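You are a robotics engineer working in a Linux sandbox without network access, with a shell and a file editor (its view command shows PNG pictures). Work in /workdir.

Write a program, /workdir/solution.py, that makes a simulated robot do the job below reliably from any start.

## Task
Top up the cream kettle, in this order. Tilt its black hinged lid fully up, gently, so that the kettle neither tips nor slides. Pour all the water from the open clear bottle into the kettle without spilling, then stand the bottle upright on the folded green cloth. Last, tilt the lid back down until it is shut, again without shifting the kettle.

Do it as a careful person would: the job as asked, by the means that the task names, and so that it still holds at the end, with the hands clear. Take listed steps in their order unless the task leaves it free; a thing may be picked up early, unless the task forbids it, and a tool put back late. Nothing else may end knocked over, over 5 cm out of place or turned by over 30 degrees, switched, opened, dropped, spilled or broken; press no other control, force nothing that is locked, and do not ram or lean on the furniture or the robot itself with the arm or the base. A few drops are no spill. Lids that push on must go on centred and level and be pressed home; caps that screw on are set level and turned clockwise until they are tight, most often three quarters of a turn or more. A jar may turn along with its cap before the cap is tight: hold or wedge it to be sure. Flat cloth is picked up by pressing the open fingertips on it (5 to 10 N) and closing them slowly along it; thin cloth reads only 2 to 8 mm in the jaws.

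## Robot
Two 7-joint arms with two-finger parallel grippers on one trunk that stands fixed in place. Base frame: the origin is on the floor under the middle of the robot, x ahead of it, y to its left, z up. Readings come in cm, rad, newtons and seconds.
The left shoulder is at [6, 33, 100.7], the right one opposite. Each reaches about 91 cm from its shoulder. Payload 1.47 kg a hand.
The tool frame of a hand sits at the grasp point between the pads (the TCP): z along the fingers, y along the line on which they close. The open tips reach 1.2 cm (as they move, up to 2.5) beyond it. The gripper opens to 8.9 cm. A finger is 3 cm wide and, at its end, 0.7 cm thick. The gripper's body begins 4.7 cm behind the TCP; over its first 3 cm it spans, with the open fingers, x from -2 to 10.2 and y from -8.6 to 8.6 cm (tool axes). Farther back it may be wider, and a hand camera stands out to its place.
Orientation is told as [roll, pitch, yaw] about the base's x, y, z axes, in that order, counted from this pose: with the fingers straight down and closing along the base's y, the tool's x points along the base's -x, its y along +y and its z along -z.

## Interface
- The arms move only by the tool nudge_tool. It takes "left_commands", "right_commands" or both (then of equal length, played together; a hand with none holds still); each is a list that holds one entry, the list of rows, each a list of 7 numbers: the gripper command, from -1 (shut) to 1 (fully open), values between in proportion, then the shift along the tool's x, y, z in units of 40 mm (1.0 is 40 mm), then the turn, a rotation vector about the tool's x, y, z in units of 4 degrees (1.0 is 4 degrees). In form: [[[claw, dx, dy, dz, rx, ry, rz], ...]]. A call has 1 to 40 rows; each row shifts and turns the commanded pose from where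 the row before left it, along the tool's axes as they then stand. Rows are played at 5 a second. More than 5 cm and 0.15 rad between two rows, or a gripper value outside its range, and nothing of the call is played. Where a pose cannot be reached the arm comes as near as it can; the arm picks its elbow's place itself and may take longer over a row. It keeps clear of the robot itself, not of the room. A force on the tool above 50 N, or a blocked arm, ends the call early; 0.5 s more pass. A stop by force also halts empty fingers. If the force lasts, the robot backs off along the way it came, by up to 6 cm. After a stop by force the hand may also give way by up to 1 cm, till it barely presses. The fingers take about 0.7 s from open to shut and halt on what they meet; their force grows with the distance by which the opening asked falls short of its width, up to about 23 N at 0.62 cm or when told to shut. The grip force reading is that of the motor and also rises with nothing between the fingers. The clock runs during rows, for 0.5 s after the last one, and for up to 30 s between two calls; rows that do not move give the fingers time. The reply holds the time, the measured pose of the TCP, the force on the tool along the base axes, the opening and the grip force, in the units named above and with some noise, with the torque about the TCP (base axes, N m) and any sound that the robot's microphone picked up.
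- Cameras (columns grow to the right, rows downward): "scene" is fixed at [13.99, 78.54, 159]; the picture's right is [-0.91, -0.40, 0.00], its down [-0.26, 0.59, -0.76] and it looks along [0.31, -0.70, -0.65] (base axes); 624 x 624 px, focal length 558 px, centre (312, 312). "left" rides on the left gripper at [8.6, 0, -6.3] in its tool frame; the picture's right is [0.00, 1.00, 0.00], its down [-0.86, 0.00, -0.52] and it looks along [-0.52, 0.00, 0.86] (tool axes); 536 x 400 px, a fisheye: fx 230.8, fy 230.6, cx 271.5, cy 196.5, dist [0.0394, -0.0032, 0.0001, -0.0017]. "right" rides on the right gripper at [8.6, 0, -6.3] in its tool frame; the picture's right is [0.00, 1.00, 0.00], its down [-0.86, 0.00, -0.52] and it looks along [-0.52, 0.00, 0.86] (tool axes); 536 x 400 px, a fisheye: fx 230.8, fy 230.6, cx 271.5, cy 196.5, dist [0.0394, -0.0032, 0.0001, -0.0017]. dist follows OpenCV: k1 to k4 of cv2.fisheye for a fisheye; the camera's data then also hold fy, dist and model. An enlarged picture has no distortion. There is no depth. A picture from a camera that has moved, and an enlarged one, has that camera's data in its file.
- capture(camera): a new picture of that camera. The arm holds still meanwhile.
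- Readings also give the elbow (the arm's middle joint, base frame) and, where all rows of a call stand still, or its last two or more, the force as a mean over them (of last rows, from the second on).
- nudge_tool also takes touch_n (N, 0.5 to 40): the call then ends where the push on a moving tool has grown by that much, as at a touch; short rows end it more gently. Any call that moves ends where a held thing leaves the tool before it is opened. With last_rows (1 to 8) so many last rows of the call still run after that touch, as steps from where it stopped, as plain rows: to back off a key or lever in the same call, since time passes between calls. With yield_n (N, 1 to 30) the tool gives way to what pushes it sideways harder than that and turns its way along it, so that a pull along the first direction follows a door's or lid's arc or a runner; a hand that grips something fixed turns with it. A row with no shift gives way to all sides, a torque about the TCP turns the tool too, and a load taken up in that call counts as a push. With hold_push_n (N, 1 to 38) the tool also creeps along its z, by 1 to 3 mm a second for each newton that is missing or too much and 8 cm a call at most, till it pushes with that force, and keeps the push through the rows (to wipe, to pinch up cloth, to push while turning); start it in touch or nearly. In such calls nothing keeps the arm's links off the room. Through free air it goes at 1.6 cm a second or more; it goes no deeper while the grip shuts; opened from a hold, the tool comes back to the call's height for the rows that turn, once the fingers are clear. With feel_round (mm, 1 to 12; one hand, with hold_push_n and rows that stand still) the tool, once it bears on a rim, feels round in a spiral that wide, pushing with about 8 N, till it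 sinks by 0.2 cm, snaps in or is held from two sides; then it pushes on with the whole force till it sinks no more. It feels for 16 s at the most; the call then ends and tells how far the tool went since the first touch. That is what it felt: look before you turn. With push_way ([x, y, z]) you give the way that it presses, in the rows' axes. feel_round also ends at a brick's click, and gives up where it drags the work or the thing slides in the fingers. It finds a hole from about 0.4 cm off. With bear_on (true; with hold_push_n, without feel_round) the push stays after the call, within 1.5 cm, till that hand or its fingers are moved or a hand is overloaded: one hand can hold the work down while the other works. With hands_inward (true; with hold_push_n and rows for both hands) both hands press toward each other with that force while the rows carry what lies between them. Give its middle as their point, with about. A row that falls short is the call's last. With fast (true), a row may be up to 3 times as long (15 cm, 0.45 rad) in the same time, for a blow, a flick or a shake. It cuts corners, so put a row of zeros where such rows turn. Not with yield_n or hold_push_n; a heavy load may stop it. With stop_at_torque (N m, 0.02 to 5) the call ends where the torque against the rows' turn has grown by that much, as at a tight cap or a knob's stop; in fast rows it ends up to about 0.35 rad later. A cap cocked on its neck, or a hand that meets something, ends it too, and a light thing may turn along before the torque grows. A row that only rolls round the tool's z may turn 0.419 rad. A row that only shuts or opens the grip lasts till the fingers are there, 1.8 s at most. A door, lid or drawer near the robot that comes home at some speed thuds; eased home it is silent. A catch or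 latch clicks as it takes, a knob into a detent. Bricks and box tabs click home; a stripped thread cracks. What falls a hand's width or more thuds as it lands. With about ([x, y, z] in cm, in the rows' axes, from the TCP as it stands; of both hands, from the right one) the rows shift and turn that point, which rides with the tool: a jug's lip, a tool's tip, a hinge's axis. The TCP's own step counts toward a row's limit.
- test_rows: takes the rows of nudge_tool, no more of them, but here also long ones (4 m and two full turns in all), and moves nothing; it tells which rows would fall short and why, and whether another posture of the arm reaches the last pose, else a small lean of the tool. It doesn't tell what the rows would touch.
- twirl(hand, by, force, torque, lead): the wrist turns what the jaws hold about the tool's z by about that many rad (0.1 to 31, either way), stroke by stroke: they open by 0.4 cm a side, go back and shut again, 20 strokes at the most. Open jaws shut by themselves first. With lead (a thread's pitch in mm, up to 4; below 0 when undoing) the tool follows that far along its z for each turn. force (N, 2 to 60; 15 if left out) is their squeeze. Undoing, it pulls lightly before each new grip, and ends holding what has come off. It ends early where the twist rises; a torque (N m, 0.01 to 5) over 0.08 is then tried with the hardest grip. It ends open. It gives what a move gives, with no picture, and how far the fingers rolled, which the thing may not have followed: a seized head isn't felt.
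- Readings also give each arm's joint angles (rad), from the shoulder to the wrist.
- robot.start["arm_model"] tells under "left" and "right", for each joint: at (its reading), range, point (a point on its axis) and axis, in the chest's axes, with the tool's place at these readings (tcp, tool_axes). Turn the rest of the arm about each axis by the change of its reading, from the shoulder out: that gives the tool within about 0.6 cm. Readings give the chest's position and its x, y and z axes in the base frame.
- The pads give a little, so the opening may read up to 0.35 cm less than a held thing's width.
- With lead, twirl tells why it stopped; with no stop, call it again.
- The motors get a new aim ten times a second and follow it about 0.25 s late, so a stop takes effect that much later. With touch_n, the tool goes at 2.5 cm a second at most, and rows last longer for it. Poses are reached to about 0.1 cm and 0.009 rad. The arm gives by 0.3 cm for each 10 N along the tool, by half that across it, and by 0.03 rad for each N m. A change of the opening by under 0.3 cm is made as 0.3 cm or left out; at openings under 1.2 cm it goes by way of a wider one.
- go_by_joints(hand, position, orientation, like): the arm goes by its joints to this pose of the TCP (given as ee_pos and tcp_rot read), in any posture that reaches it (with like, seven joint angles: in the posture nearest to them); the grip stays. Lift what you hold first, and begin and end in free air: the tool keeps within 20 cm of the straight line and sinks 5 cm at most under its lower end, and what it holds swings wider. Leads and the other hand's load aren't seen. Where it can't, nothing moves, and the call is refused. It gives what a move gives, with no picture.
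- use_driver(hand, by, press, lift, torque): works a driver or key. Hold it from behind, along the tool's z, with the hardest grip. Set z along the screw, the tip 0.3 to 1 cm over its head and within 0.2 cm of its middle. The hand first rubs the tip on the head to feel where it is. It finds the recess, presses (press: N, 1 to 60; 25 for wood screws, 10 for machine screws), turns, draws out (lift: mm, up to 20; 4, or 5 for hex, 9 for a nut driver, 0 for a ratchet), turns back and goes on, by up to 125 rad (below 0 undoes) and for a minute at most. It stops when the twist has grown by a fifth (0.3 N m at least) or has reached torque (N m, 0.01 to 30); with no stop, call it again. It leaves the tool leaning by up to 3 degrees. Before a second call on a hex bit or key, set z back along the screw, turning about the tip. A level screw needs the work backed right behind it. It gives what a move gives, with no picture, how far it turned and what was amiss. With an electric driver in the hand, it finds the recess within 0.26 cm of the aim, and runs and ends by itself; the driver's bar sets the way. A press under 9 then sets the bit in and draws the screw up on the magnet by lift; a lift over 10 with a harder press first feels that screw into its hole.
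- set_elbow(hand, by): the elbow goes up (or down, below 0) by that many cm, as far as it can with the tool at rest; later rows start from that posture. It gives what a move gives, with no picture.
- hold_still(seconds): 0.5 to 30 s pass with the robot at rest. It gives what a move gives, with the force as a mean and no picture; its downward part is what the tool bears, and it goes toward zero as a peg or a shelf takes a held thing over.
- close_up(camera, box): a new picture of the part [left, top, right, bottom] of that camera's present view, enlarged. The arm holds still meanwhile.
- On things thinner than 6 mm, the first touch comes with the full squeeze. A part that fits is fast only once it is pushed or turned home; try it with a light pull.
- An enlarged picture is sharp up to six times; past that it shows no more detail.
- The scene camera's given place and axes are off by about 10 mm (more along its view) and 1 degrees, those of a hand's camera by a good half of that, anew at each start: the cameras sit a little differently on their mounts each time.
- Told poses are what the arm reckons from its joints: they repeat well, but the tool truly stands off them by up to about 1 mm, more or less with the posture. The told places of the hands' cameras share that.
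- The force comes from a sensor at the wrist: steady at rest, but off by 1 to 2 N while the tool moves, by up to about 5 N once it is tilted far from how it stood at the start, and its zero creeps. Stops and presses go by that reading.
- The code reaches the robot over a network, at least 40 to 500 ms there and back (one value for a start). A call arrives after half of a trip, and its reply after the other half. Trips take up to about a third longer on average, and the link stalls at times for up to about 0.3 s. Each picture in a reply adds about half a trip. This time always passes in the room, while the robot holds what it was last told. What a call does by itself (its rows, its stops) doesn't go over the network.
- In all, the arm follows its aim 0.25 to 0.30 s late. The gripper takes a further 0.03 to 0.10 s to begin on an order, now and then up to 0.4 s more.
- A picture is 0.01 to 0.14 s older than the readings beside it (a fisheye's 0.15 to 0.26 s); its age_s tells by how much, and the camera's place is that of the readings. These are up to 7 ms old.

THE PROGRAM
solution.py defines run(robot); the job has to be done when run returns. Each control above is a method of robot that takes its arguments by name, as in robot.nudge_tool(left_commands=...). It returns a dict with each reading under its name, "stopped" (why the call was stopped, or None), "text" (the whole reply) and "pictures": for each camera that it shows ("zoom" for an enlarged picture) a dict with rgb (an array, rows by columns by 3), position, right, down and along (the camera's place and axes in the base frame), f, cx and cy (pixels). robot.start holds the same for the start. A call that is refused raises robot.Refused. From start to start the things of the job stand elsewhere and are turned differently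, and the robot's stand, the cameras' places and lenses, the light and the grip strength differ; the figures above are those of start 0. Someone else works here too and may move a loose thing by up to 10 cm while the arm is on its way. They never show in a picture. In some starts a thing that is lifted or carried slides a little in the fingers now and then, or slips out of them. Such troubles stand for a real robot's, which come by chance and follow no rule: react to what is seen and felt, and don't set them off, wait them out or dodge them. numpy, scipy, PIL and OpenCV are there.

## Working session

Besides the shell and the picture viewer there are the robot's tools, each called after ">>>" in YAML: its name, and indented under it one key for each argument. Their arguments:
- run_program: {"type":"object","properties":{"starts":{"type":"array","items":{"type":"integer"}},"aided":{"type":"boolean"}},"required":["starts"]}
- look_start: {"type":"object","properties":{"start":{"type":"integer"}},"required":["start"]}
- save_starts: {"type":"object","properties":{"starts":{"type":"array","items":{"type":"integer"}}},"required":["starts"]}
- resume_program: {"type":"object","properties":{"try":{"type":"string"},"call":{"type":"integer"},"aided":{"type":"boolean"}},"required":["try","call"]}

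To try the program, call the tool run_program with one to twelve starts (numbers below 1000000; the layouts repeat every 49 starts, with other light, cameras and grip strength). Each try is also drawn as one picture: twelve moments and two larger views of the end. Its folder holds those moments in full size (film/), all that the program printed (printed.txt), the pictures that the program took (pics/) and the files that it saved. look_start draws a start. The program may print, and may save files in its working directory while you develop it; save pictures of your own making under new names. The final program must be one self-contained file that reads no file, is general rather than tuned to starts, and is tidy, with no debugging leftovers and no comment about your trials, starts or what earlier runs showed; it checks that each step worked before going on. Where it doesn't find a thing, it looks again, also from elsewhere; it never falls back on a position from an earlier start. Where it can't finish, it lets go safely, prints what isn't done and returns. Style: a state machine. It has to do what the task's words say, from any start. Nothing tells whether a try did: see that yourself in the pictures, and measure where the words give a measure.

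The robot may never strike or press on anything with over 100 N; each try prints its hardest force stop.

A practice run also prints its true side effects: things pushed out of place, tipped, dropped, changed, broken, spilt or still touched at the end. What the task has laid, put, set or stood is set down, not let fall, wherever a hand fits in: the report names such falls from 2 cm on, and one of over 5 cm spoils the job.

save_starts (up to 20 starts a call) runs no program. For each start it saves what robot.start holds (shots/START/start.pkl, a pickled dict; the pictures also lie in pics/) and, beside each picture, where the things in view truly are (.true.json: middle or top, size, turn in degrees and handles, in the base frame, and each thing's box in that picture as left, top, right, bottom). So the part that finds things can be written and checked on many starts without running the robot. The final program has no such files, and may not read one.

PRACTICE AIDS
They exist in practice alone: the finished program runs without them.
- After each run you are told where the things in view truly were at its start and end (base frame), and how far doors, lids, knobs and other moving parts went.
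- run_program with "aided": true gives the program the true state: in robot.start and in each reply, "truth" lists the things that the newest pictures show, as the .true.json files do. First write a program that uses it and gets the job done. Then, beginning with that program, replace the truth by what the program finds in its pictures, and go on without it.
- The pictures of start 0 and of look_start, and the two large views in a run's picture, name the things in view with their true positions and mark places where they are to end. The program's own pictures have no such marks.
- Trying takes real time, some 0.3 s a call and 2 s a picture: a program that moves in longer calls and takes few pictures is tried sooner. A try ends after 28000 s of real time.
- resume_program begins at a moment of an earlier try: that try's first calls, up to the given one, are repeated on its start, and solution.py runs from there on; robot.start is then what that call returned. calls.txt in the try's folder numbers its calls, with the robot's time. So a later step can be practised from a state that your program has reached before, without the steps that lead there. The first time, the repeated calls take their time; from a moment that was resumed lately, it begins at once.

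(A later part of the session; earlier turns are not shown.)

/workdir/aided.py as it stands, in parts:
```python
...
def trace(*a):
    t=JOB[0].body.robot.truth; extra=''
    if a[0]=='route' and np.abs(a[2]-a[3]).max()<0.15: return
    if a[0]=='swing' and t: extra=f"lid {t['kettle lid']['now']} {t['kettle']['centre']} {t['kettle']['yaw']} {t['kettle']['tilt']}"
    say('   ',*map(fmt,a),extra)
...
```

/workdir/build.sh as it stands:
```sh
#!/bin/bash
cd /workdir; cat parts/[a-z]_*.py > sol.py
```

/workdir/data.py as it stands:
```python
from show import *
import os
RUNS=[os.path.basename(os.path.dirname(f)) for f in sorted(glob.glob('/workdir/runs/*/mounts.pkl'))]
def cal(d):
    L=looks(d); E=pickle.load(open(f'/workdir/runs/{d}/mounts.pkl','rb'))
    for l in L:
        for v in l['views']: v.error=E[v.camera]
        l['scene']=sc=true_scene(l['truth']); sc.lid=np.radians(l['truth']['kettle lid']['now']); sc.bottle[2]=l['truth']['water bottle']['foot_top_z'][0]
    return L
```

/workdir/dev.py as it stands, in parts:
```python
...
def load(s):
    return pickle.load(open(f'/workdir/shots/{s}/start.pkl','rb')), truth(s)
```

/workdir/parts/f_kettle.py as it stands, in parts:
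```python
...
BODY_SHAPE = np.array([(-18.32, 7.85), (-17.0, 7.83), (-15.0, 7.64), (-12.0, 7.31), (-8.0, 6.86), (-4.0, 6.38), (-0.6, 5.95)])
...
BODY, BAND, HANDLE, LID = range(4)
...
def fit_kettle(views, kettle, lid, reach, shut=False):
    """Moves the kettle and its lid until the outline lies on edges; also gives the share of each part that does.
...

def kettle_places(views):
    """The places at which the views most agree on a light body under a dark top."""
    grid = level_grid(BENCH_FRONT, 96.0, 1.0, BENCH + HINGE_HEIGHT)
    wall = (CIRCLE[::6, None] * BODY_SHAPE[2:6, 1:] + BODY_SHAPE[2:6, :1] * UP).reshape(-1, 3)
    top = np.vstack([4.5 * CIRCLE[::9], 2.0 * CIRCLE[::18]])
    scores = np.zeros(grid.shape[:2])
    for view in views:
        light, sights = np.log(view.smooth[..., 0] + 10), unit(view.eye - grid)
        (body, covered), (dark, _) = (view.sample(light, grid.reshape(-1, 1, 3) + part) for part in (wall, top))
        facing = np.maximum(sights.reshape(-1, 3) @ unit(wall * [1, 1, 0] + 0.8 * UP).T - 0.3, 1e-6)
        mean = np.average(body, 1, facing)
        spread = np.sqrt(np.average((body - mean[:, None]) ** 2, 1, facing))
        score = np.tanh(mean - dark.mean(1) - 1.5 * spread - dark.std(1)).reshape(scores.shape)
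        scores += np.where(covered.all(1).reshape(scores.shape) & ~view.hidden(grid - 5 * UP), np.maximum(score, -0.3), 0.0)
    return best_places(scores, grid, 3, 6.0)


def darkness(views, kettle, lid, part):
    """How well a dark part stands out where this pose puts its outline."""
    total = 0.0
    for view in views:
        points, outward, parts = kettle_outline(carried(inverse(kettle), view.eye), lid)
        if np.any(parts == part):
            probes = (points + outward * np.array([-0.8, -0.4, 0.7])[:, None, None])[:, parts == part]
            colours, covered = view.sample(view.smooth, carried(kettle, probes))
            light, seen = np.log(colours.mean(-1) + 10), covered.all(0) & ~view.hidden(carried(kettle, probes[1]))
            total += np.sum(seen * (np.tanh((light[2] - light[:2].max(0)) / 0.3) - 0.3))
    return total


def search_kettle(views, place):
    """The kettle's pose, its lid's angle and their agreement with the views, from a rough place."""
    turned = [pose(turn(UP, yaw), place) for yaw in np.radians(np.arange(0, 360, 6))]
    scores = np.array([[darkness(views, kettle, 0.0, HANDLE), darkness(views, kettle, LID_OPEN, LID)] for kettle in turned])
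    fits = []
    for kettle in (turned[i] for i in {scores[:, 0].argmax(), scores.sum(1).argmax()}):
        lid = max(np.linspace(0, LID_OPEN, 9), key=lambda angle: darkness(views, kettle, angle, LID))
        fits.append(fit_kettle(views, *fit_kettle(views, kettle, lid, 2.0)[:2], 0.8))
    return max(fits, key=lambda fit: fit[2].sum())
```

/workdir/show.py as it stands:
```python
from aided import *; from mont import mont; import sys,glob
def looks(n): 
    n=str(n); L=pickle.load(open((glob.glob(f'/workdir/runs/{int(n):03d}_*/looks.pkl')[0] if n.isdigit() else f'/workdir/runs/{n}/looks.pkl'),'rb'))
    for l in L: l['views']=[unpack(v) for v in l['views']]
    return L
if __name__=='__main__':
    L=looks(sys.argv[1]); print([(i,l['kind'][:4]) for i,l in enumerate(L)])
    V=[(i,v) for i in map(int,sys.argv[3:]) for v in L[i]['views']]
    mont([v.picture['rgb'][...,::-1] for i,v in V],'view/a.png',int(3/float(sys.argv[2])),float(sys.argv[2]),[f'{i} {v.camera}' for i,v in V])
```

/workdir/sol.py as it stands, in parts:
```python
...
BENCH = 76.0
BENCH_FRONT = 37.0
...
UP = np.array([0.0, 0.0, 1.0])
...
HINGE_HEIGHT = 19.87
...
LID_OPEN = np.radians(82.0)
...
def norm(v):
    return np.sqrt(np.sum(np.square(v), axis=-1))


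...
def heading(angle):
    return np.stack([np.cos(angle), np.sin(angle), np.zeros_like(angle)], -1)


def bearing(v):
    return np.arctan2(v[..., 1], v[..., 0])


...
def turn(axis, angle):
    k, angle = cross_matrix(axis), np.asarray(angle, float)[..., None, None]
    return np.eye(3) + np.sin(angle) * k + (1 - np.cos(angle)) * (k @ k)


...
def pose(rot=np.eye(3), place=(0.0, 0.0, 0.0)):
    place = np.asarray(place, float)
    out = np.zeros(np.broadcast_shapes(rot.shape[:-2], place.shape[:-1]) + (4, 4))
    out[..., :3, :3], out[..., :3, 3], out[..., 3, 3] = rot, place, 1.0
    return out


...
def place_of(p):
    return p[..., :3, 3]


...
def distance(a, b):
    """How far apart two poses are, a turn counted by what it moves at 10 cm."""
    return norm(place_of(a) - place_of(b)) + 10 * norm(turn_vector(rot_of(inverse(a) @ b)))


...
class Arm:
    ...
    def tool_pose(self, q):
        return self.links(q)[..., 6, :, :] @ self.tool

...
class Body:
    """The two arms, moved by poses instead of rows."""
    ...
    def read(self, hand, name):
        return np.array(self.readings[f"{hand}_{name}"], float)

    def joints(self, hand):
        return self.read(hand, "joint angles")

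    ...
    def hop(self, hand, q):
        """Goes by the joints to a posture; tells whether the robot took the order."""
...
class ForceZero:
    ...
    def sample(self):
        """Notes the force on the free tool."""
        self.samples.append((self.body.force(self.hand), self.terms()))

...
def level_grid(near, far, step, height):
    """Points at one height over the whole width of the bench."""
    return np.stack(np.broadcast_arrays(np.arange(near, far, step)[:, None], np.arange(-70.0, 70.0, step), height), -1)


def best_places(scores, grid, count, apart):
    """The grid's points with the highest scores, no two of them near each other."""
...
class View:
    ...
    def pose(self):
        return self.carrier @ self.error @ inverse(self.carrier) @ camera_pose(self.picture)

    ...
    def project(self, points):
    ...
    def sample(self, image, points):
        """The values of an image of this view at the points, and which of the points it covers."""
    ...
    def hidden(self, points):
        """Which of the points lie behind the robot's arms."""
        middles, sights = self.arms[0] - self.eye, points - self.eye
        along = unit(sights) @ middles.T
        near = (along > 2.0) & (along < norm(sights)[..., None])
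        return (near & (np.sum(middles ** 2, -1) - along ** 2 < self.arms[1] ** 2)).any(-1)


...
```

```bash
cd /workdir; python - <<'EOF'
p='parts/f_kettle.py'; s=open(p).read()
a=s.index("def kettle_places"); b=s.index("def darkness")
s=s[:a]+'''def kettle_places(views):
    """The places at which the views most agree on an even, light body between a dark top and a dark foot."""
    grid = level_grid(BENCH_FRONT, 96.0, 1.0, BENCH + HINGE_HEIGHT)
    places, front, scores = grid.reshape(-1, 3), np.linspace(-1.1, 1.1, 7), 0.0
    for view in views:
        light, toward = np.log(view.smooth + 10), bearing(view.eye - places)

        def shades(angles, shape):
            around = heading(toward[:, None] + angles)[:, :, None] * shape[:, 1:] + shape[:, :1] * UP
            return view.sample(light, places[:, None] + around.reshape(len(places), -1, 3))

        wall, covered = shades(front, BODY_SHAPE[2:6])
        top, _ = shades(np.arange(8) * np.pi / 4, np.array([(0.0, 2.0), (0.0, 4.5)]))
        foot, _ = shades(front, BODY_SHAPE[:1] - [0.8, 0.0])
        beside, _ = shades([-np.pi / 2, np.pi / 2], BODY_SHAPE[2:6] + [0.0, 1.3])
        cream, black = (np.median(part, 1)[:, None] for part in (wall, top))
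        signs = [np.tanh((wall - black)[..., 0] / 0.4), np.tanh((cream - top)[..., 0] / 0.4), np.tanh((cream - foot)[..., 0] / 0.3),
                 np.exp(-(norm(wall - cream) / 0.3) ** 2), np.tanh(norm(beside - cream) / 0.25)]
        scores += np.prod([np.maximum(sign.mean(1), 0) for sign in signs], 0) * covered.all(1) * ~view.hidden(places - 5 * UP)
    return best_places(scores.reshape(grid.shape[:2]), grid, 3, 6.0)


'''+s[b:]
a=s.index("def search_kettle")
s=s[:a]+'''def search_kettle(views, place):
    """The kettle's pose, its lid's angle and their agreement with the views, from a rough place."""
    place = place_of(fit_kettle(views, pose(place=place), 0.0, 2.5, shut=True)[0])
    turned = [pose(turn(UP, yaw), place) for yaw in np.radians(np.arange(0, 360, 6))]
    scores = np.array([[darkness(views, kettle, 0.0, HANDLE), darkness(views, kettle, LID_OPEN, LID)] for kettle in turned])
    fits = []
    for kettle in (turned[i] for i in {scores[:, 0].argmax(), scores.sum(1).argmax()}):
        darkest = max(np.linspace(0, LID_OPEN, 9), key=lambda angle: darkness(views, kettle, angle, LID))
        fits += [fit_kettle(views, *fit_kettle(views, kettle, lid, 1.5)[:2], 0.8) for lid in {0.0, darkest, LID_OPEN}]
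    return max(fits, key=lambda fit: fit[2].sum())
'''
open(p,'w').write(s)
EOF
./build.sh; cat > tv.py <<'EOF'
from data import *
import time
np.set_printoptions(suppress=True,precision=2,linewidth=170); rng=np.random.default_rng(1); A=[]
for d in [r for r in RUNS if r>=(sys.argv[2] if sys.argv[2:] else '')][int(sys.argv[1])::2]:
    L=cal(d)
    for i,l in enumerate(L):
        if l['kind'] not in('everything','wide'): continue
        sc=l['scene']; V=l['views']; t=time.time(); P=kettle_places(V[:3]); e=norm((P[0]-place_of(sc.kettle))[:2]); t1=time.time()
        close=L[i+1]['views'] if l['kind']=='wide' else V[3:6]
        if e>2.5: print(d,i,'coarse',e)
        if len({v.camera for v in close})<len(close): close=close[:2]
        if not all(np.all(np.abs(v.project(place_of(sc.kettle))/v.picture['rgb'].shape[1::-1]-0.5)<0.4) for v in close): continue
        K,lid,q=search_kettle(close,P[0]+rng.normal(0,0.5,3)*[1,1,0])
        A.append([e,distance(K,sc.kettle),D(lid-sc.lid),*q,q.mean(),t1-t,time.time()-t1])
        if A[-1][1]>0.7 or abs(A[-1][2])>2.5 or q.min()<0.55: print(d,i,np.array(A[-1]))
A=np.array(A); print(len(A),'\n',A.min(0),'\n',A.max(0))
EOF
time (OMP_NUM_THREADS=1 python tv.py 0 > o0.txt & OMP_NUM_THREADS=1 python tv.py 1 > o1.txt; wait); cat o0.txt o1.txt
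```

```text
33 
 [ 0.05  0.13 -2.35  0.74  0.94  0.87  0.67  0.85  0.41  2.95] 
 [1.88 0.46 0.31 0.99 1.   0.96 0.98 0.96 0.75 4.84]
026_start7 1 [ 0.26  0.34 -2.97  0.87  0.95  0.96  0.66  0.86  0.59  4.56]
32 
 [ 0.24  0.11 -2.97  0.55  0.87  0.83  0.66  0.78  0.42  3.13] 
 [1.31 0.57 0.64 1.   1.   0.97 0.92 0.94 0.7  4.96]
real	2m47.986s
user	5m21.970s
sys	0m1.957s
```

```bash
cd /workdir; cat > summ.py <<'EOF'
import sys,glob,re,numpy as np
for f in sorted(glob.glob(f'/workdir/runs/{sys.argv[1]}_*/trace.txt')):
    T=open(f).read().split('\n'); print('==',f.split('/')[-2])
    num=lambda s:[float(x) for x in re.findall(r'-?\d+\.?\d*(?:e-?\d+)?',s)]
    sw=[num(l) for l in T if l.strip().startswith('swing')]
    if sw: print('  swing n',len(sw),'max push',max(round(np.linalg.norm(s[1:4]),1) for s in sw),'max given',max(round(np.linalg.norm(s[5:8]),2) for s in sw),'tilt',max(s[-1] for s in sw) if len(sw[0])>8 else '')
    K=[num(l[l.index('K['):])[:3] for l in T if 'kettle K[' in l]; B=[num(l[l.index('B['):])[:3] for l in T if 'bottle B[' in l]; G=[num(l[l.index('grip')+4:]) for l in T if ' grip [' in l]
    if K and B and G: print('  K',np.abs(K).max(0),'B',np.abs(B).max(0),'G',np.abs(G)[:,:3].max(0),'tilt',max(abs(g[3]-g[4]) for g in G),'slid',np.ptp(np.array(G)[:,5:8],axis=0).round(1))
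    for l in T:
        if re.match(r'  \S',l) or any(k in l for k in('[truth]','[refused]',' route ',' way {','down [')): print(l[:170])
EOF
python summ.py 026
```

```text
== 026_start10
  swing n 46 max push 3.0 max given 0.16 tilt 0.0
  K [0.07 0.08 0.07] B [0.03 0.11 0.17] G [0.07 0.09 0.59] tilt 0.0 slid [0.  0.  0.6]
    lid way {spin:-2.33 lean:0.4 slip:0. score:1. hand:right} 
    take way {facing:0.59 score:0.95 hand:left pour:{facing:0.36 veer:-1.47 wary:0.01 score:1. hand:left}} [-0.6  0.   9.3] 
    stand way {facing:0.93 score:1. hand:left} [56. 36. 78.] 
    down [-0.08 -0.08  0.17] 
    lid way {spin:-2.34 lean:0.4 slip:0. score:1. hand:right} 
== 026_start11
  swing n 50 max push 3.4 max given 0.25 tilt 0.0
  K [0.12 0.15 0.09] B [0.18 0.09 0.14] G [0.09 0.08 0.56] tilt 0.0 slid [0.1 0.  0.5]
    lid way {spin:-2.04 lean:0.41 slip:0. score:1. hand:right} 
    take way {facing:1.01 score:0.99 hand:left pour:{facing:0.39 veer:-1.49 wary:0.1 score:1. hand:left}} [-0.6  0.   9.3] 
    stand way {facing:0.59 score:1. hand:left} [65.5 26.  78. ] 
    down [ 0.09 -0.04  0.04] 
    lid way {spin:-2.01 lean:0.41 slip:0. score:1. hand:right} 
== 026_start12
  swing n 43 max push 2.8 max given 0.22 tilt 0.0
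  K [0.18 0.2  0.11] B [0.11 0.08 0.14] G [0.25 0.07 0.62] tilt 0.0 slid [0.1 0.  0.5]
    lid way {spin:0.08 lean:0.33 slip:0. score:1. hand:right} 
    take way {facing:-0.2 score:1. hand:right pour:{facing:0.85 veer:1.45 wary:0.42 score:1. hand:right}} [-0.6  0.   9.3] 
    stand way {facing:1.01 score:1. hand:right} [67.  24.5 78. ] 
    down [-0.01  0.19  0.11] 
    lid way {spin:0.04 lean:0.33 slip:0. score:1. hand:right} 
== 026_start13
  swing n 51 max push 3.4 max given 0.47 tilt 0.0
  K [0.15 0.2  0.1 ] B [0.22 0.06 0.17] G [0.35 0.09 0.46] tilt 1.0 slid [0.3 0.  0.7]
  the kettle is not to be seen
  the kettle is not to be seen
  the kettle is not to be seen
    lid way {spin:-1.36 lean:-0.38 slip:0. score:0.96 hand:right} 
    take way {facing:-0.74 score:1. hand:left pour:{facing:-1.19 veer:-1.57 wary:0.16 score:1. hand:left}} [-0.6  0.   9.3] 
    route left [-1.66  0.79  2.11  2.44  0.52 -0.13 -1.18] [-1.66  0.8   2.08  2.46  0.34 -0.13 -1.03] 
    stand way {facing:-0.79 score:1. hand:left} [51.5 42.  78. ] 
    route left [-2.11  1.42  1.96  2.38 -0.34  0.62 -0.87] [-2.2   1.21  1.98  2.39  0.06  0.58 -1.16] 
    down [ 0.01 -0.01  0.19] 
    lid way {spin:-1.37 lean:-0.41 slip:0. score:0.95 hand:right} 
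  the kettle is not to be seen
  the kettle is not to be seen
  the kettle is not to be seen
  no standing bottle is to be seen
== 026_start14
  swing n 44 max push 3.1 max given 0.3 tilt 2.0
  K [0.13 0.48 0.14] B [0.16 0.28 0.22] G [0.24 0.15 0.52] tilt 1.0 slid [0.1 0.  0.9]
    lid way {spin:-1.74 lean:-1.17 slip:0. score:0.94 hand:right} 
    take way {facing:-0.48 score:1. hand:right pour:{facing:0.52 veer:1.62 wary:0.91 score:1. hand:right}} [-0.6  0.   7.5] 
    stand way {facing:0.98 score:1. hand:right} [66.5 16.  78. ] 
    down [-0.02 -0.08  0.17] 
    lid way {spin:-1.73 lean:-1.14 slip:0. score:1. hand:right} 
== 026_start5
  swing n 46 max push 3.9 max given 0.25 tilt 0.0
  K [0.09 0.43 0.05] B [0.06 0.25 0.24] G [0.27 0.06 0.55] tilt 1.0 slid [0.3 0.  0.4]
  the kettle is not to be seen
  the kettle is not to be seen
    lid way {spin:3.29 lean:0.4 slip:0. score:1. hand:right} 
    take way {facing:0.75 score:1. hand:left pour:{facing:0.07 veer:-1.54 wary:0.06 score:1. hand:left}} [-0.6  0.   9.3] 
    stand way {facing:1.16 score:1. hand:left} [51.  41.5 78. ] 
    down [0.06 0.14 0.53] 
    lid way {spin:-3.02 lean:0.4 slip:0. score:1. hand:right} 
  the kettle is not to be seen
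  the kettle is not to be seen
== 026_start7
  swing n 52 max push 3.6 max given 0.33 tilt 0.0
  K [0.2  0.13 0.1 ] B [0.08 0.16 0.37] G [0.11 0.09 0.46] tilt 1.0 slid [0.2 0.  0.1]
    lid way {spin:1.4 lean:-0.92 slip:0. score:1. hand:right} 
    take way {facing:0.13 score:1. hand:left pour:{facing:-1.2 veer:-1.58 wary:0.21 score:1. hand:left}} [-0.6  0.   9.3] 
    stand way {facing:-1. score:1. hand:left} [53.5 32.  78. ] 
    down [-0.05 -0.01  0.36] 
  the kettle is not to be seen
    lid way {spin:1.74 lean:1.11 slip:0. score:1. hand:right} 
    route right [-1.92  1.57  2.1   2.27 -0.2   1.03 -2.45] [-2.03  1.38  2.07  2.27  0.06  1.02 -2.66] 
  the kettle is not to be seen
== 026_start8
  swing n 48 max push 3.5 max given 0.36 tilt 0.0
  K [0.04 0.11 0.04] B [0.07 0.17 0.33] G [0.12 0.16 0.46] tilt 0.0 slid [0.1 0.  0.1]
    lid way {spin:-2.54 lean:0.41 slip:0. score:1. hand:right} 
    take way {facing:0.65 score:1. hand:right pour:{facing:-0.16 veer:-1.54 wary:0. score:1. hand:right}} [-0.6  0.   9.3] 
    stand way {facing:0.72 score:1. hand:right} [70.5 22.  78. ] 
    down [ 0.07 -0.    0.38] 
    lid way {spin:-2.51 lean:0.4 slip:0. score:1. hand:right} 
```

```bash
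cd /workdir; grep -h -E "route|refused" runs/024_*/printed.txt | cut -c1-160; cat > tq.py <<'EOF'
import pickle,sys,numpy as np
np.set_printoptions(suppress=True,precision=2,linewidth=170)
for d in sys.argv[1:]:
  L=pickle.load(open(f'/workdir/runs/{d}/log.pkl','rb'))
  for n,k,r in L:
    if n=='go_by_joints':
        q=np.array(r[k['hand']+'_joint angles']); e=np.abs(q-k['like']).max()
        if e>0.12: print(d,r['time_s'],k['hand'],np.array(k['like']),q,np.array(k['position']),r[k['hand']+'_elbow'])
EOF
python tq.py $(ls runs | grep -E '^02[46]')
```

```text
    route right [-1.88  1.46  1.95  2.42  0.05  0.24 -1.21] [-0.86 -0.22  0.28  2.29  1.78  1.5  -2.07] 
    route right [-0.2  -0.01  0.5   2.29 -0.39 -0.7  -1.13] [-0.02 -0.01  0.32  2.29 -0.37 -0.69 -1.15] 
   [refused] go_by_joints it found no way there; nothing moved
024_start1 429.4 right [-1.48  0.91  1.91  1.84 -0.09  0.63 -1.02] [-1.51  0.83  1.9   1.84  0.06  0.63 -1.11] [ 63.94 -25.8  124.65] [12.09, -53.3, 121.6]
024_start1 433.1 right [-1.76  1.27  1.96  2.22 -0.    0.37 -1.16] [-0.72 -0.15  0.24  2.1   1.63  1.37 -2.02] [ 58.98 -34.37 120.72] [7.3, -32.4, 130.39]
024_start1 434.4 right [-1.8   1.34  1.96  2.29  0.02  0.33 -1.18] [-0.73 -0.17  0.22  2.16  1.68  1.41 -2.04] [ 57.92 -35.28 119.96] [6.9, -32.29, 130.38]
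024_start1 435.6 right [-1.84  1.4   1.96  2.35  0.03  0.28 -1.19] [-0.74 -0.19  0.19  2.23  1.72  1.45 -2.06] [ 56.77 -36.06 119.35] [6.29, -32.01, 130.41]
024_start1 436.8 right [-1.88  1.46  1.95  2.42  0.05  0.24 -1.21] [-0.86 -0.22  0.28  2.29  1.78  1.5  -2.07] [ 55.53 -36.7  118.87] [6.12, -30.89, 130.4]
024_start2 520.1 right [ 0.09 -0.7  -0.96  1.86  0.66  1.74 -1.26] [-0.03 -0.59 -0.93  1.85  0.74  1.81 -1.33] [ 30.2  -52.53 127.93] [-7.88, -36.8, 126.8]
024_start21 77.2 right [ 1.56 -0.01 -0.81  2.12  0.75 -0.79 -0.43] [ 1.34 -0.01 -0.59  2.12  0.74 -0.79 -0.43] [ 58.69  -5.55 127.19] [9.8, -29.81, 130.11]
024_start21 156.9 right [ 1.19 -0.03 -0.42  1.6   0.66 -0.66 -0.53] [ 1.39 -0.04 -0.61  1.59  0.66 -0.66 -0.55] [ 53.83  -5.46 154.55] [9.49, -30.31, 130.09]
024_start21 190.9 right [-0.12 -0.02  0.58  1.69  0.86  0.39 -1.62] [ 0.09 -0.02  0.38  1.7   0.85  0.39 -1.62] [ 63.22  -2.21 130.08] [10.0, -30.71, 130.09]
024_start21 192.1 right [-0.11  0.05  0.71  1.67  0.88  0.28 -1.62] [ 0.15  0.04  0.43  1.67  0.92  0.29 -1.65] [ 62.29   3.46 129.14] [11.6, -29.9, 129.8]
024_start21 196.6 right [-0.23  0.82  1.54  1.65  1.04 -0.62 -1.83] [-0.24  0.74  1.46  1.68  1.   -0.55 -1.71] [ 62.71  10.9  116.13] [26.8, -32.7, 121.99]
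024_start22 104.6 right [-0.2  -0.01  0.5   2.29 -0.39 -0.7  -1.13] [-0.02 -0.01  0.32  2.29 -0.37 -0.69 -1.15] [ 60.68  -7.53 119.56] [10.69, -31.38, 129.98]
024_start22 196.7 right [ 0.09 -0.22  0.17  2.27 -0.23 -0.28 -1.14] [ 0.01 -0.22  0.21  2.26 -0.39 -0.29 -0.99] [ 61.39 -14.12 123.18] [4.7, -31.9, 130.4]
024_start22 256.9 left [-0.14 -0.21 -0.11  2.17 -1.43 -0.21  1.19] [-0.12 -0.22 -0.12  2.2  -1.31 -0.21  1.07] [ 62.49  34.86 117.95] [4.71, 33.48, 130.4]
024_start22 482.6 right [-0.14  0.06  0.19  1.47  0.14  1.37 -1.04] [ 0.05  0.05 -0.02  1.47  0.15  1.36 -1.05] [ 60.   -27.66 117.26] [12.79, -32.7, 129.69]
024_start3 1.5 left [ 0.38 -0.03 -0.22  1.21  0.19  1.9  -2.08] [ 0.23 -0.03 -0.07  1.2   0.2   1.9  -2.08] [ 46.72  21.61 127.04] [10.31, 32.4, 130.12]
024_start3 336.2 left [ 1.11 -0.08 -0.4   1.7   0.98  0.4  -1.07] [ 0.87 -0.07 -0.18  1.69  1.02  0.42 -1.08] [ 53.49  -8.97 133.24] [8.71, 31.28, 130.31]
024_start4 62.7 right [ 0.54  0.02 -0.63  1.4  -0.12  1.77 -0.63] [ 0.41  0.01 -0.5   1.4  -0.13  1.76 -0.63] [ 50.48 -40.04 118.28] [11.59, -33.28, 129.9]
024_start4 207.8 left [ 1.24  0.06 -0.4   1.78 -1.45  0.69  1.67] [ 1.01  0.05 -0.16  1.78 -1.46  0.71  1.67] [ 56.09  -8.87 121.18] [10.3, 27.7, 129.71]
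024_start4 338.9 right [ 0.72 -0.01 -0.13  1.74 -0.96  1.22  0.45] [ 0.6  -0.01 -0.01  1.74 -0.96  1.21  0.44] [ 59.94 -17.06 118.15] [10.11, -30.29, 130.1]
024_start40 1.4 left [ 0.44  0.04 -0.28  1.06  0.2   1.96 -2.08] [ 0.29  0.04 -0.12  1.07  0.2   1.95 -2.07] [ 47.28  20.66 128.51] [12.09, 31.8, 129.79]
024_start40 142.3 right [-0.1   0.39 -0.55  0.83  0.73  1.75 -0.38] [-0.18  0.38 -0.41  0.83  0.67  1.74 -0.36] [ 62.74 -45.45 126.59] [20.8, -37.8, 126.11]
024_start40 162.2 left [ 0.03 -0.02  0.59  1.54 -1.    1.5   0.34] [ 0.15 -0.02  0.46  1.54 -1.    1.5   0.35] [ 57.26  21.39 127.12] [9.71, 30.08, 130.1]
024_start6 270.9 right [ 0.1  -0.    0.71  1.84  1.52  0.51 -1.65] [ 0.28 -0.01  0.54  1.84  1.52  0.51 -1.66] [ 46.31  17.66 121.42] [9.51, -29.19, 130.0]
026_start10 202.9 left [ 1.11 -0.14 -0.02  2.05 -1.15  1.63  1.88] [ 0.99 -0.14  0.09  2.06 -1.14  1.61  1.87] [ 44.1    9.44 114.43] [6.21, 31.92, 130.42]
026_start10 204.1 left [ 1.15 -0.11  0.02  2.08 -1.25  1.64  2.  ] [ 1.01 -0.12  0.14  2.08 -1.25  1.62  2.  ] [ 43.28   6.5  114.91] [6.29, 31.12, 130.4]
026_start10 460.4 right [ 0.29  0.04 -0.15  1.39 -0.1   1.52  0.31] [ 0.15  0.03 -0.01  1.4  -0.11  1.51  0.31] [ 57.21 -28.01 119.63] [12.1, -32.11, 129.77]
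026_start11 166.2 left [ 0.61 -0.06 -0.19  1.69 -0.46  1.96  0.82] [ 0.48 -0.06 -0.07  1.68 -0.45  1.97  0.81] [ 42.08  29.66 113.19] [9.3, 31.69, 130.31]
026_start11 391.7 right [ 0.33  0.02 -0.29  1.35  0.03  1.52 -0.04] [ 0.17  0.01 -0.12  1.36  0.02  1.51 -0.04] [ 57.19 -29.95 122.5 ] [11.61, -32.69, 129.91]
026_start12 92.8 right [ 0.21  0.1   0.02  1.66 -0.87  1.25  1.15] [ 0.35  0.1  -0.13  1.66 -0.86  1.24  1.14] [ 63.6  -35.84 114.16] [13.9, -30.8, 129.31]
026_start12 480.4 right [ 0.08 -0.07 -0.4   1.47  0.17  1.48 -0.18] [-0.07 -0.07 -0.26  1.48  0.18  1.48 -0.19] [ 53.86 -45.03 122.08] [8.78, -34.49, 130.32]
026_start13 250.4 left [-1.51  0.73  2.05  2.34  0.52 -0.05 -1.11] [-1.5   0.75  2.03  2.35  0.39 -0.06 -1.  ] [ 58.33  12.45 116.03] [12.02, 50.89, 123.71]
026_start13 251.4 left [-1.66  0.79  2.11  2.44  0.52 -0.13 -1.18] [-1.66  0.8   2.08  2.46  0.34 -0.13 -1.03] [ 57.86  17.92 114.91] [8.91, 52.58, 122.89]
026_start13 349.9 left [-2.11  1.42  1.96  2.38 -0.34  0.62 -0.87] [-2.2   1.21  1.98  2.39  0.06  0.58 -1.16] [ 51.16  42.34 113.32] [-5.89, 57.32, 113.1]
026_start13 384.0 left [-2.48  1.26  1.86  2.06  0.25  0.91 -1.26] [-2.56  0.98  1.79  2.04  0.6   1.02 -1.5 ] [ 41.68  65.74 117.11] [-10.91, 50.31, 118.1]
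026_start13 385.3 left [-2.42  1.21  1.64  1.69  0.41  0.94 -1.34] [-2.42  1.06  1.54  1.68  0.61  1.01 -1.46] [ 36.08  84.38 116.04] [-9.71, 53.9, 114.9]
026_start13 394.5 left [-1.02 -0.02 -0.08  1.2   0.41  1.52 -0.91] [-1.36 -0.02  0.24  1.21  0.42  1.52 -0.92] [ 36.95  73.36 133.03] [8.19, 37.02, 130.1]
026_start13 400.1 left [ 0.1  -0.7  -0.96  1.86  0.66  1.74 -1.26] [-0.02 -0.59 -0.94  1.85  0.75  1.81 -1.34] [ 30.31  52.57 127.91] [-7.89, 36.89, 126.71]
026_start13 412.9 right [-0.17 -0.07 -0.22  1.4   0.4   1.88 -0.16] [-0.04 -0.07 -0.34  1.4   0.39  1.88 -0.15] [ 46.76 -39.24 122.96] [8.89, -34.88, 130.31]
026_start13 492.2 right [-0.1  -0.07 -0.26  1.35  0.38  1.9  -0.14] [-0.26 -0.07 -0.12  1.35  0.39  1.9  -0.16] [ 46.72 -38.76 124.24] [8.91, -34.41, 130.31]
026_start14 70.3 right [-0.09  0.02 -0.11  2.01  1.86  1.23 -0.34] [ 0.04  0.02 -0.25  2.    1.86  1.24 -0.33] [ 65.2  -24.74 120.53] [11.68, -34.0, 129.91]
026_start14 315.3 right [ 0.1  -0.04  0.64  1.59 -0.04  0.99  0.13] [-0.12 -0.06  0.84  1.6  -0.02  0.98  0.12] [ 49.43   6.35 122.15] [8.29, -29.29, 130.11]
026_start14 337.1 right [-0.24  0.03 -0.15  1.41  0.7   1.51  0.21] [-0.1   0.03 -0.3   1.41  0.7   1.51  0.21] [ 58.67 -38.06 124.79] [11.78, -35.21, 129.79]
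026_start14 420.2 right [-0.2   0.01 -0.19  1.4   0.7   1.5   0.22] [-0.36  0.01 -0.03  1.41  0.7   1.5   0.22] [ 58.25 -37.57 126.4 ] [11.0, -35.0, 130.0]
026_start5 368.5 left [ 0.71  0.05 -0.05  1.87 -1.4   1.25  1.86] [ 0.58  0.05  0.08  1.86 -1.4   1.25  1.86] [ 61.66  15.85 116.98] [11.41, 29.01, 129.7]
026_start5 531.1 right [ 0.11  0.15  0.01  1.26 -0.23  1.77  1.05] [ 0.    0.15  0.14  1.27 -0.25  1.77  1.06] [ 54.93 -33.09 117.7 ] [15.39, -32.3, 128.89]
026_start5 532.7 right [ 0.11  0.01 -0.15  1.36 -0.09  1.76  0.66] [-0.11  0.01  0.07  1.36 -0.09  1.76  0.67] [ 51.07 -37.08 119.85] [11.4, -33.2, 130.01]
026_start7 306.9 left [-2.41  1.43  2.12  2.05 -0.19  1.25 -0.91] [-2.57  1.16  2.05  2.05  0.12  1.24 -1.18] [ 37.47  56.81 118.92] [-13.21, 50.9, 114.71]
026_start7 309.1 left [-2.63  1.34  2.18  1.69 -0.14  1.61 -0.91] [-2.9   0.86  1.93  1.68  0.33  1.66 -1.32] [ 22.48  67.27 124.  ] [-13.31, 42.69, 121.2]
026_start7 311.0 left [-2.57  1.05  2.06  1.46 -0.03  1.91 -0.87] [-2.73  0.75  1.87  1.45  0.24  1.94 -1.14] [ 22.03  65.44 124.14] [-9.31, 45.19, 123.1]
026_start7 357.4 right [-0.22  0.08 -0.13  1.24  0.49  1.86 -1.29] [-0.09  0.08 -0.28  1.24  0.49  1.87 -1.3 ] [ 52.22 -36.92 123.3 ] [13.28, -35.11, 129.49]
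026_start7 369.2 right [-1.82  1.12  1.95  1.69  0.09  1.33 -2.09] [-1.86  1.02  1.9   1.69  0.21  1.34 -2.18] [ 51.14 -43.91 123.27] [3.78, -57.4, 117.6]
026_start7 370.5 right [-1.9   1.45  2.05  2.11 -0.1   1.1  -2.33] [-2.    1.24  2.01  2.11  0.15  1.11 -2.54] [ 47.11 -37.26 118.72] [-0.9, -59.5, 112.39]
026_start7 371.5 right [-1.92  1.57  2.1   2.27 -0.2   1.03 -2.45] [-2.03  1.38  2.07  2.27  0.06  1.02 -2.66] [ 44.37 -34.15 118.26] [-2.4, -60.39, 108.8]
026_start8 200.6 right [-0.59  0.04 -0.11  1.62  1.01  1.58  0.27] [-0.8   0.04  0.1   1.62  1.01  1.57  0.27] [ 55.76 -47.64 120.55] [10.81, -37.19, 129.78]
026_start8 239.8 right [-0.36 -0.04  1.21  1.96  0.92  0.18 -1.36] [-0.19 -0.03  1.04  1.96  0.89  0.18 -1.33] [ 49.47  14.17 117.17] [8.59, -28.89, 130.1]
026_start8 541.4 right [ 0.1   0.07 -0.27  1.27 -0.06  1.7   0.44] [-0.02  0.07 -0.14  1.28 -0.07  1.69  0.45] [ 53.98 -42.42 121.21] [13.09, -33.89, 129.59]
```

```bash
cd /workdir; cat > solution.py <<'EOF'
import sys; sys.path.insert(0,'/workdir')
from sol import *
np.set_printoptions(suppress=True,precision=2,linewidth=170)
def run(robot):
    b=Body(robot); h='right'; a=b.arms[h]; f=open('trace.txt','w')
    for q2 in (0.9,1.2,1.5):
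      for q5 in (-1,-0.4,0,0.4,1):
        for q6 in (-0.5,-0.2,0.1,0.4,0.7,1.1):
            q=np.array([-1.8,q2,1.96,2.25,q5,q6,-1.2]); p=place_of(a.tool_pose(q))
            if p[2]<103: continue
            ok=b.hop(h,q); d=b.joints(h)-q
            print(q2,q5,q6,p,ok,d,'<<<' if np.abs(d).max()>0.8 else '',file=f,flush=True)
EOF
```

```text
(no output)
```

>>> run_program:
  starts: [11]
  aided: true

```text
start 11: the program ran to its end; ended at 135 s after 87 calls; force stops 0; side effects: none; picture: runs/027_start11/film.png
truly, at the start (base frame, cm): kettle lid middle [68.7, -1.6, 95.9], turned to -0.0 degrees (shut 0.0, open 82.0); water bottle middle [51.8, 10.2, 86.6], turned -172.0 degrees; kettle middle [69.4, -4.3, 85.8], turned -73.0 degrees; folded cleaning cloth middle [65.5, 26.0, 77.0], turned -108.0 degrees
truly, at the end (base frame, cm): kettle lid middle [68.7, -1.6, 95.9], turned to -0.0 degrees (shut 0.0, open 82.0); water bottle middle [51.8, 10.2, 86.6], turned -172.0 degrees; kettle middle [69.4, -4.3, 85.8], turned -73.0 degrees; folded cleaning cloth middle [65.5, 26.0, 77.0], turned -108.0 degrees
truly, parts that move: kettle lid turns from 0 (shut) to 82 (open) degrees: -0 at the start, -0 to -0 on the way, -0 at the end; kettle switch turns from 0 (shut) to 14 (open) degrees: -0 at the start, -0 to -0 on the way, -0 at the end
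```

```bash
cd /workdir; cat runs/027_start11/trace.txt
```

```text
0.9 -1 -0.5 [ 54.92 -29.66 135.33] False [ 2.49 -1.17 -1.92 -0.83  1.01  2.5  -1.21] <<<
0.9 -1 -0.2 [ 58.61 -28.77 128.61] True [-0.29 -1.49 -0.66 -0.3   0.05 -1.32  1.23] <<<
0.9 -1 0.1 [ 60.51 -29.14 121.14] True [ 0.01  0.01 -0.   -0.   -0.01  0.    0.  ] 
0.9 -1 0.4 [ 60.45 -30.73 113.58] True [-0.01 -0.01 -0.    0.    0.02 -0.01 -0.01] 
0.9 -1 0.7 [ 58.45 -33.4  106.62] True [ 0.    0.01  0.    0.   -0.01  0.01  0.01] 
0.9 -0.4 -0.5 [ 60.17 -39.16 133.99] True [-0.01 -0.01 -0.01 -0.01 -0.04 -0.    0.05] 
0.9 -0.4 -0.2 [ 62.11 -35.11 127.72] True [-0.   -0.   -0.02 -0.   -0.07 -0.01  0.07] 
0.9 -0.4 0.1 [ 61.95 -31.75 120.77] True [ 0.01  0.02 -0.01 -0.   -0.08  0.    0.06] 
0.9 -0.4 0.4 [ 59.71 -29.38 113.77] True [ 0.01  0.02 -0.   -0.   -0.03  0.01  0.02] 
0.9 -0.4 0.7 [ 55.59 -28.21 107.35] True [ 0.01  0.02 -0.    0.   -0.03  0.    0.02] 
0.9 0 -0.5 [ 62.56 -44.66 129.75] True [-0.01 -0.01 -0.01 -0.   -0.05  0.    0.05] 
0.9 0 -0.2 [ 63.7  -38.78 124.89] True [ 0.    0.   -0.02  0.   -0.07 -0.01  0.06] 
0.9 0 0.1 [ 62.61 -33.26 119.6 ] True [ 0.    0.   -0.    0.   -0.01 -0.    0.01] 
0.9 0 0.4 [ 59.37 -28.6  114.37] True [ 0.    0.01 -0.    0.   -0.02 -0.    0.02] 
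0.9 0 0.7 [ 54.28 -25.21 109.67] True [ 0.01  0.02  0.    0.   -0.03  0.    0.02] 
0.9 0 1.1 [ 45.41 -23.16 104.92] True [ 0.01  0.03  0.    0.   -0.04 -0.    0.03] 
0.9 0.4 -0.5 [ 63.61 -48.47 123.56] True [-0.01 -0.02 -0.01  0.   -0.05  0.    0.06] 
0.9 0.4 -0.2 [ 64.4  -41.32 120.75] True [ 0.    0.   -0.01  0.01 -0.07 -0.01  0.06] 
0.9 0.4 0.1 [ 62.9  -34.31 117.9 ] True [ 0.01  0.02 -0.01  0.01 -0.1  -0.01  0.08] 
0.9 0.4 0.4 [ 59.22 -28.06 115.25] True [ 0.02  0.03 -0.01  0.   -0.07 -0.01  0.05] 
0.9 0.4 0.7 [ 53.71 -23.13 113.05] True [ 0.01  0.03 -0.    0.01 -0.05 -0.01  0.03] 
0.9 0.4 1.1 [ 44.36 -19.34 111.14] True [ 0.02  0.04 -0.    0.   -0.04 -0.02  0.03] 
0.9 1 -0.5 [ 62.36 -49.78 112.78] True [-0.02 -0.03 -0.01  0.02 -0.05  0.03  0.07] 
0.9 1 -0.2 [ 63.57 -42.2  113.56] True [-0.01 -0.   -0.    0.02 -0.06 -0.    0.06] 
0.9 1 0.1 [ 62.55 -34.67 114.94] True [ 0.01  0.02  0.    0.01 -0.03 -0.02  0.02] 
0.9 1 0.4 [ 59.4  -27.87 116.79] True [ 0.01  0.03  0.01  0.01 -0.04 -0.03  0.03] 
0.9 1 0.7 [ 54.39 -22.41 118.94] True [ 0.02  0.04  0.    0.01 -0.04 -0.03  0.02] 
0.9 1 1.1 [ 45.62 -18.03 121.96] True [ 0.01  0.04  0.01  0.01 -0.03 -0.03  0.02] 
1.2 -1 -0.5 [ 52.45 -40.25 138.03] True [-0.53 -1.28 -0.25 -0.23  0.18 -1.01  1.02] <<<
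1.2 -1 -0.2 [ 56.57 -37.5  132.11] True [-0.81 -1.27  0.04 -0.27 -0.09 -1.13  1.07] <<<
1.2 -1 0.1 [ 58.97 -35.72 125.  ] True [ 0.09 -1.05 -0.72 -0.32 -0.5  -1.09  1.15] <<<
1.2 -1 0.4 [ 59.44 -35.07 117.32] True [ 0.4  -1.05 -0.99 -0.41 -0.87 -1.28  1.43] <<<
1.2 -1 0.7 [ 57.94 -35.6  109.77] True [-0.   -0.    0.    0.    0.01 -0.   -0.01] 
1.2 -0.4 -0.5 [ 57.87 -49.01 134.37] True [-0.   -0.01 -0.01 -0.01 -0.03 -0.    0.04] 
1.2 -0.4 -0.2 [ 60.19 -43.35 129.67] True [ 0.   -0.   -0.01 -0.01 -0.06 -0.    0.06] 
1.2 -0.4 0.1 [ 60.46 -38.13 123.99] True [ 0.01  0.02 -0.01 -0.01 -0.07  0.01  0.05] 
1.2 -0.4 0.4 [ 58.67 -33.82 117.84] True [ 0.01  0.02 -0.    0.   -0.05  0.    0.03] 
1.2 -0.4 0.7 [ 54.98 -30.82 111.77] True [ 0.    0.01 -0.    0.   -0.01 -0.    0.01] 
1.2 -0.4 1.1 [ 47.68 -29.27 104.72] True [ 0.    0.01  0.    0.   -0.01  0.    0.01] 
1.2 0 -0.5 [ 60.59 -53.09 128.9 ] True [-0.01 -0.02 -0.02  0.   -0.05  0.01  0.06] 
1.2 0 -0.2 [ 62.   -46.07 126.02] True [-0.   -0.   -0.02  0.   -0.08 -0.01  0.07] 
1.2 0 0.1 [ 61.21 -39.25 122.49] True [ 0.    0.01 -0.    0.   -0.03 -0.    0.02] 
1.2 0 0.4 [ 58.29 -33.25 118.62] True [-0.08 -0.17  0.03 -0.01  0.4   0.03 -0.29] 
1.2 0 0.7 [ 53.49 -28.59 114.76] True [-0.09 -0.19  0.01 -0.01  0.31  0.03 -0.23] 
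1.2 0 1.1 [ 44.94 -25.18 110.22] True [ 0.01  0.02  0.    0.   -0.02 -0.    0.02] 
1.2 0.4 -0.5 [ 62.09 -54.96 121.95] True [-0.01 -0.02 -0.01  0.   -0.04  0.01  0.05] 
1.2 0.4 -0.2 [ 63.   -47.32 121.38] True [ 0.    0.   -0.01  0.01 -0.07 -0.01  0.06] 
1.2 0.4 0.1 [ 61.62 -39.76 120.58] True [ 0.01  0.03 -0.01  0.01 -0.1  -0.01  0.07] 
1.2 0.4 0.4 [ 58.07 -32.98 119.6 ] True [ 0.01  0.03  0.    0.01 -0.07 -0.02  0.05] 
1.2 0.4 0.7 [ 52.67 -27.57 118.55] True [ 0.01  0.03  0.    0.   -0.04 -0.01  0.03] 
1.2 0.4 1.1 [ 43.44 -23.3  117.19] True [ 0.    0.03  0.    0.01 -0.02 -0.02  0.01] 
1.2 1 -0.5 [ 61.58 -53.1  111.2 ] True [-0.03 -0.05 -0.02  0.02 -0.07  0.04  0.11] 
1.2 1 -0.2 [ 62.66 -46.08 114.21] True [-0.01 -0.   -0.01  0.02 -0.1   0.    0.1 ] 
1.2 1 0.1 [ 61.48 -39.25 117.62] True [ 0.01  0.02  0.    0.01 -0.04 -0.02  0.03] 
1.2 1 0.4 [ 58.15 -33.24 121.13] True [ 0.01  0.03  0.01  0.01 -0.05 -0.03  0.03] 
1.2 1 0.7 [ 52.95 -28.58 124.43] True [ 0.01  0.02  0.01  0.   -0.02 -0.02  0.01] 
1.2 1 1.1 [ 43.95 -25.17 127.98] True [ 0.    0.02  0.01  0.01 -0.01 -0.02  0.01] 
1.5 -1 -0.5 [ 49.91 -51.15 137.4 ] True [ 0.22 -1.28 -1.01 -0.23  0.18 -1.02  1.05] <<<
1.5 -1 -0.2 [ 54.39 -46.85 132.81] True [ 0.2  -1.25 -0.96 -0.27 -0.09 -1.13  1.07] <<<
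1.5 -1 0.1 [ 57.25 -43.12 126.69] True [ 0.19 -1.19 -0.89 -0.32 -0.4  -1.22  1.17] <<<
1.5 -1 0.4 [ 58.22 -40.29 119.57] True [ 0.31 -1.19 -0.99 -0.4  -0.73 -1.42  1.38] <<<
1.5 -1 0.7 [ 57.23 -38.61 112.1 ] True [ 0.52 -1.2  -1.16 -0.47 -1.06 -1.69  1.61] <<<
1.5 -0.4 -0.5 [ 55.65 -58.54 131.75] True [ 1.66 -1.74 -2.47 -0.07  2.8   1.63 -1.43] <<<
1.5 -0.4 -0.2 [ 58.22 -51.78 129.04] True [ 1.67 -1.71 -2.44 -0.1   2.52  1.37 -1.32] <<<
1.5 -0.4 0.1 [ 58.82 -45.15 125.13] True [ 1.49 -1.68 -2.24 -0.11  2.27  1.17 -1.22] <<<
1.5 -0.4 0.4 [ 57.41 -39.24 120.38] True [ 1.28 -1.66 -2.02 -0.1   2.03  0.98 -1.16] <<<
1.5 -0.4 0.7 [ 54.1  -34.58 115.19] True [-0.13 -0.32 -0.01  0.01  0.55 -0.04 -0.4 ] 
1.5 -0.4 1.1 [ 47.28 -30.99 108.42] True [-0.05 -0.12 -0.02  0.01  0.14 -0.04 -0.11] 
1.5 0 -0.5 [ 58.78 -60.89 125.53] True [-0.01 -0.02 -0.02  0.   -0.05  0.    0.06] 
1.5 0 -0.2 [ 60.31 -53.35 124.89] True [ 0.   -0.   -0.02 -0.   -0.08 -0.    0.07] 
1.5 0 0.1 [ 59.68 -45.8  123.42] True [ 0.    0.01 -0.    0.   -0.04 -0.01  0.04] 
1.5 0 0.4 [ 56.97 -38.91 121.26] True [-0.01 -0.02  0.    0.01  0.05 -0.01 -0.04] 
1.5 0 0.7 [ 52.39 -33.29 118.59] True [-0.08 -0.21 -0.02 -0.01  0.34  0.04 -0.25] 
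1.5 0 1.1 [ 44.14 -28.63 114.66] True [-0.09 -0.22 -0.03 -0.    0.25  0.02 -0.21] 
1.5 0.4 -0.5 [ 60.75 -60.7  118.45] True [-0.01 -0.02 -0.02  0.   -0.06  0.02  0.07] 
1.5 0.4 -0.2 [ 61.63 -53.22 120.17] True [-0.   -0.01 -0.02  0.01 -0.09  0.    0.08] 
1.5 0.4 0.1 [ 60.23 -45.75 121.48] True [ 0.    0.   -0.    0.   -0.03 -0.    0.02] 
1.5 0.4 0.4 [ 56.68 -38.93 122.26] True [ 0.01  0.02  0.    0.   -0.06 -0.01  0.04] 
1.5 0.4 0.7 [ 51.31 -33.4  122.45] True [ 0.    0.01  0.    0.   -0.01 -0.01  0.01] 
1.5 0.4 1.1 [ 42.15 -28.83 121.76] True [-0.02 -0.06 -0.01 -0.01  0.06  0.02 -0.05] 
1.5 1 -0.5 [ 60.95 -55.82 108.68] True [-0.02 -0.04 -0.02  0.02 -0.06  0.03  0.09] 
1.5 1 -0.2 [ 61.76 -49.97 113.65] True [-0.   -0.01 -0.01  0.02 -0.07 -0.    0.08] 
1.5 1 0.1 [ 60.28 -44.4  118.79] True [ 0.01  0.02  0.01  0.01 -0.05 -0.02  0.03] 
1.5 1 0.4 [ 56.66 -39.63 123.65] True [ 0.    0.01  0.01  0.   -0.01 -0.01  0.01] 
1.5 1 0.7 [ 51.21 -36.06 127.79] True [-0.2  -0.62 -0.17 -0.04  0.49  0.56 -0.18] 
1.5 1 1.1 [ 41.96 -33.72 131.57] True [-0.16 -0.47 -0.14 -0.04  0.33  0.42 -0.16] 
```

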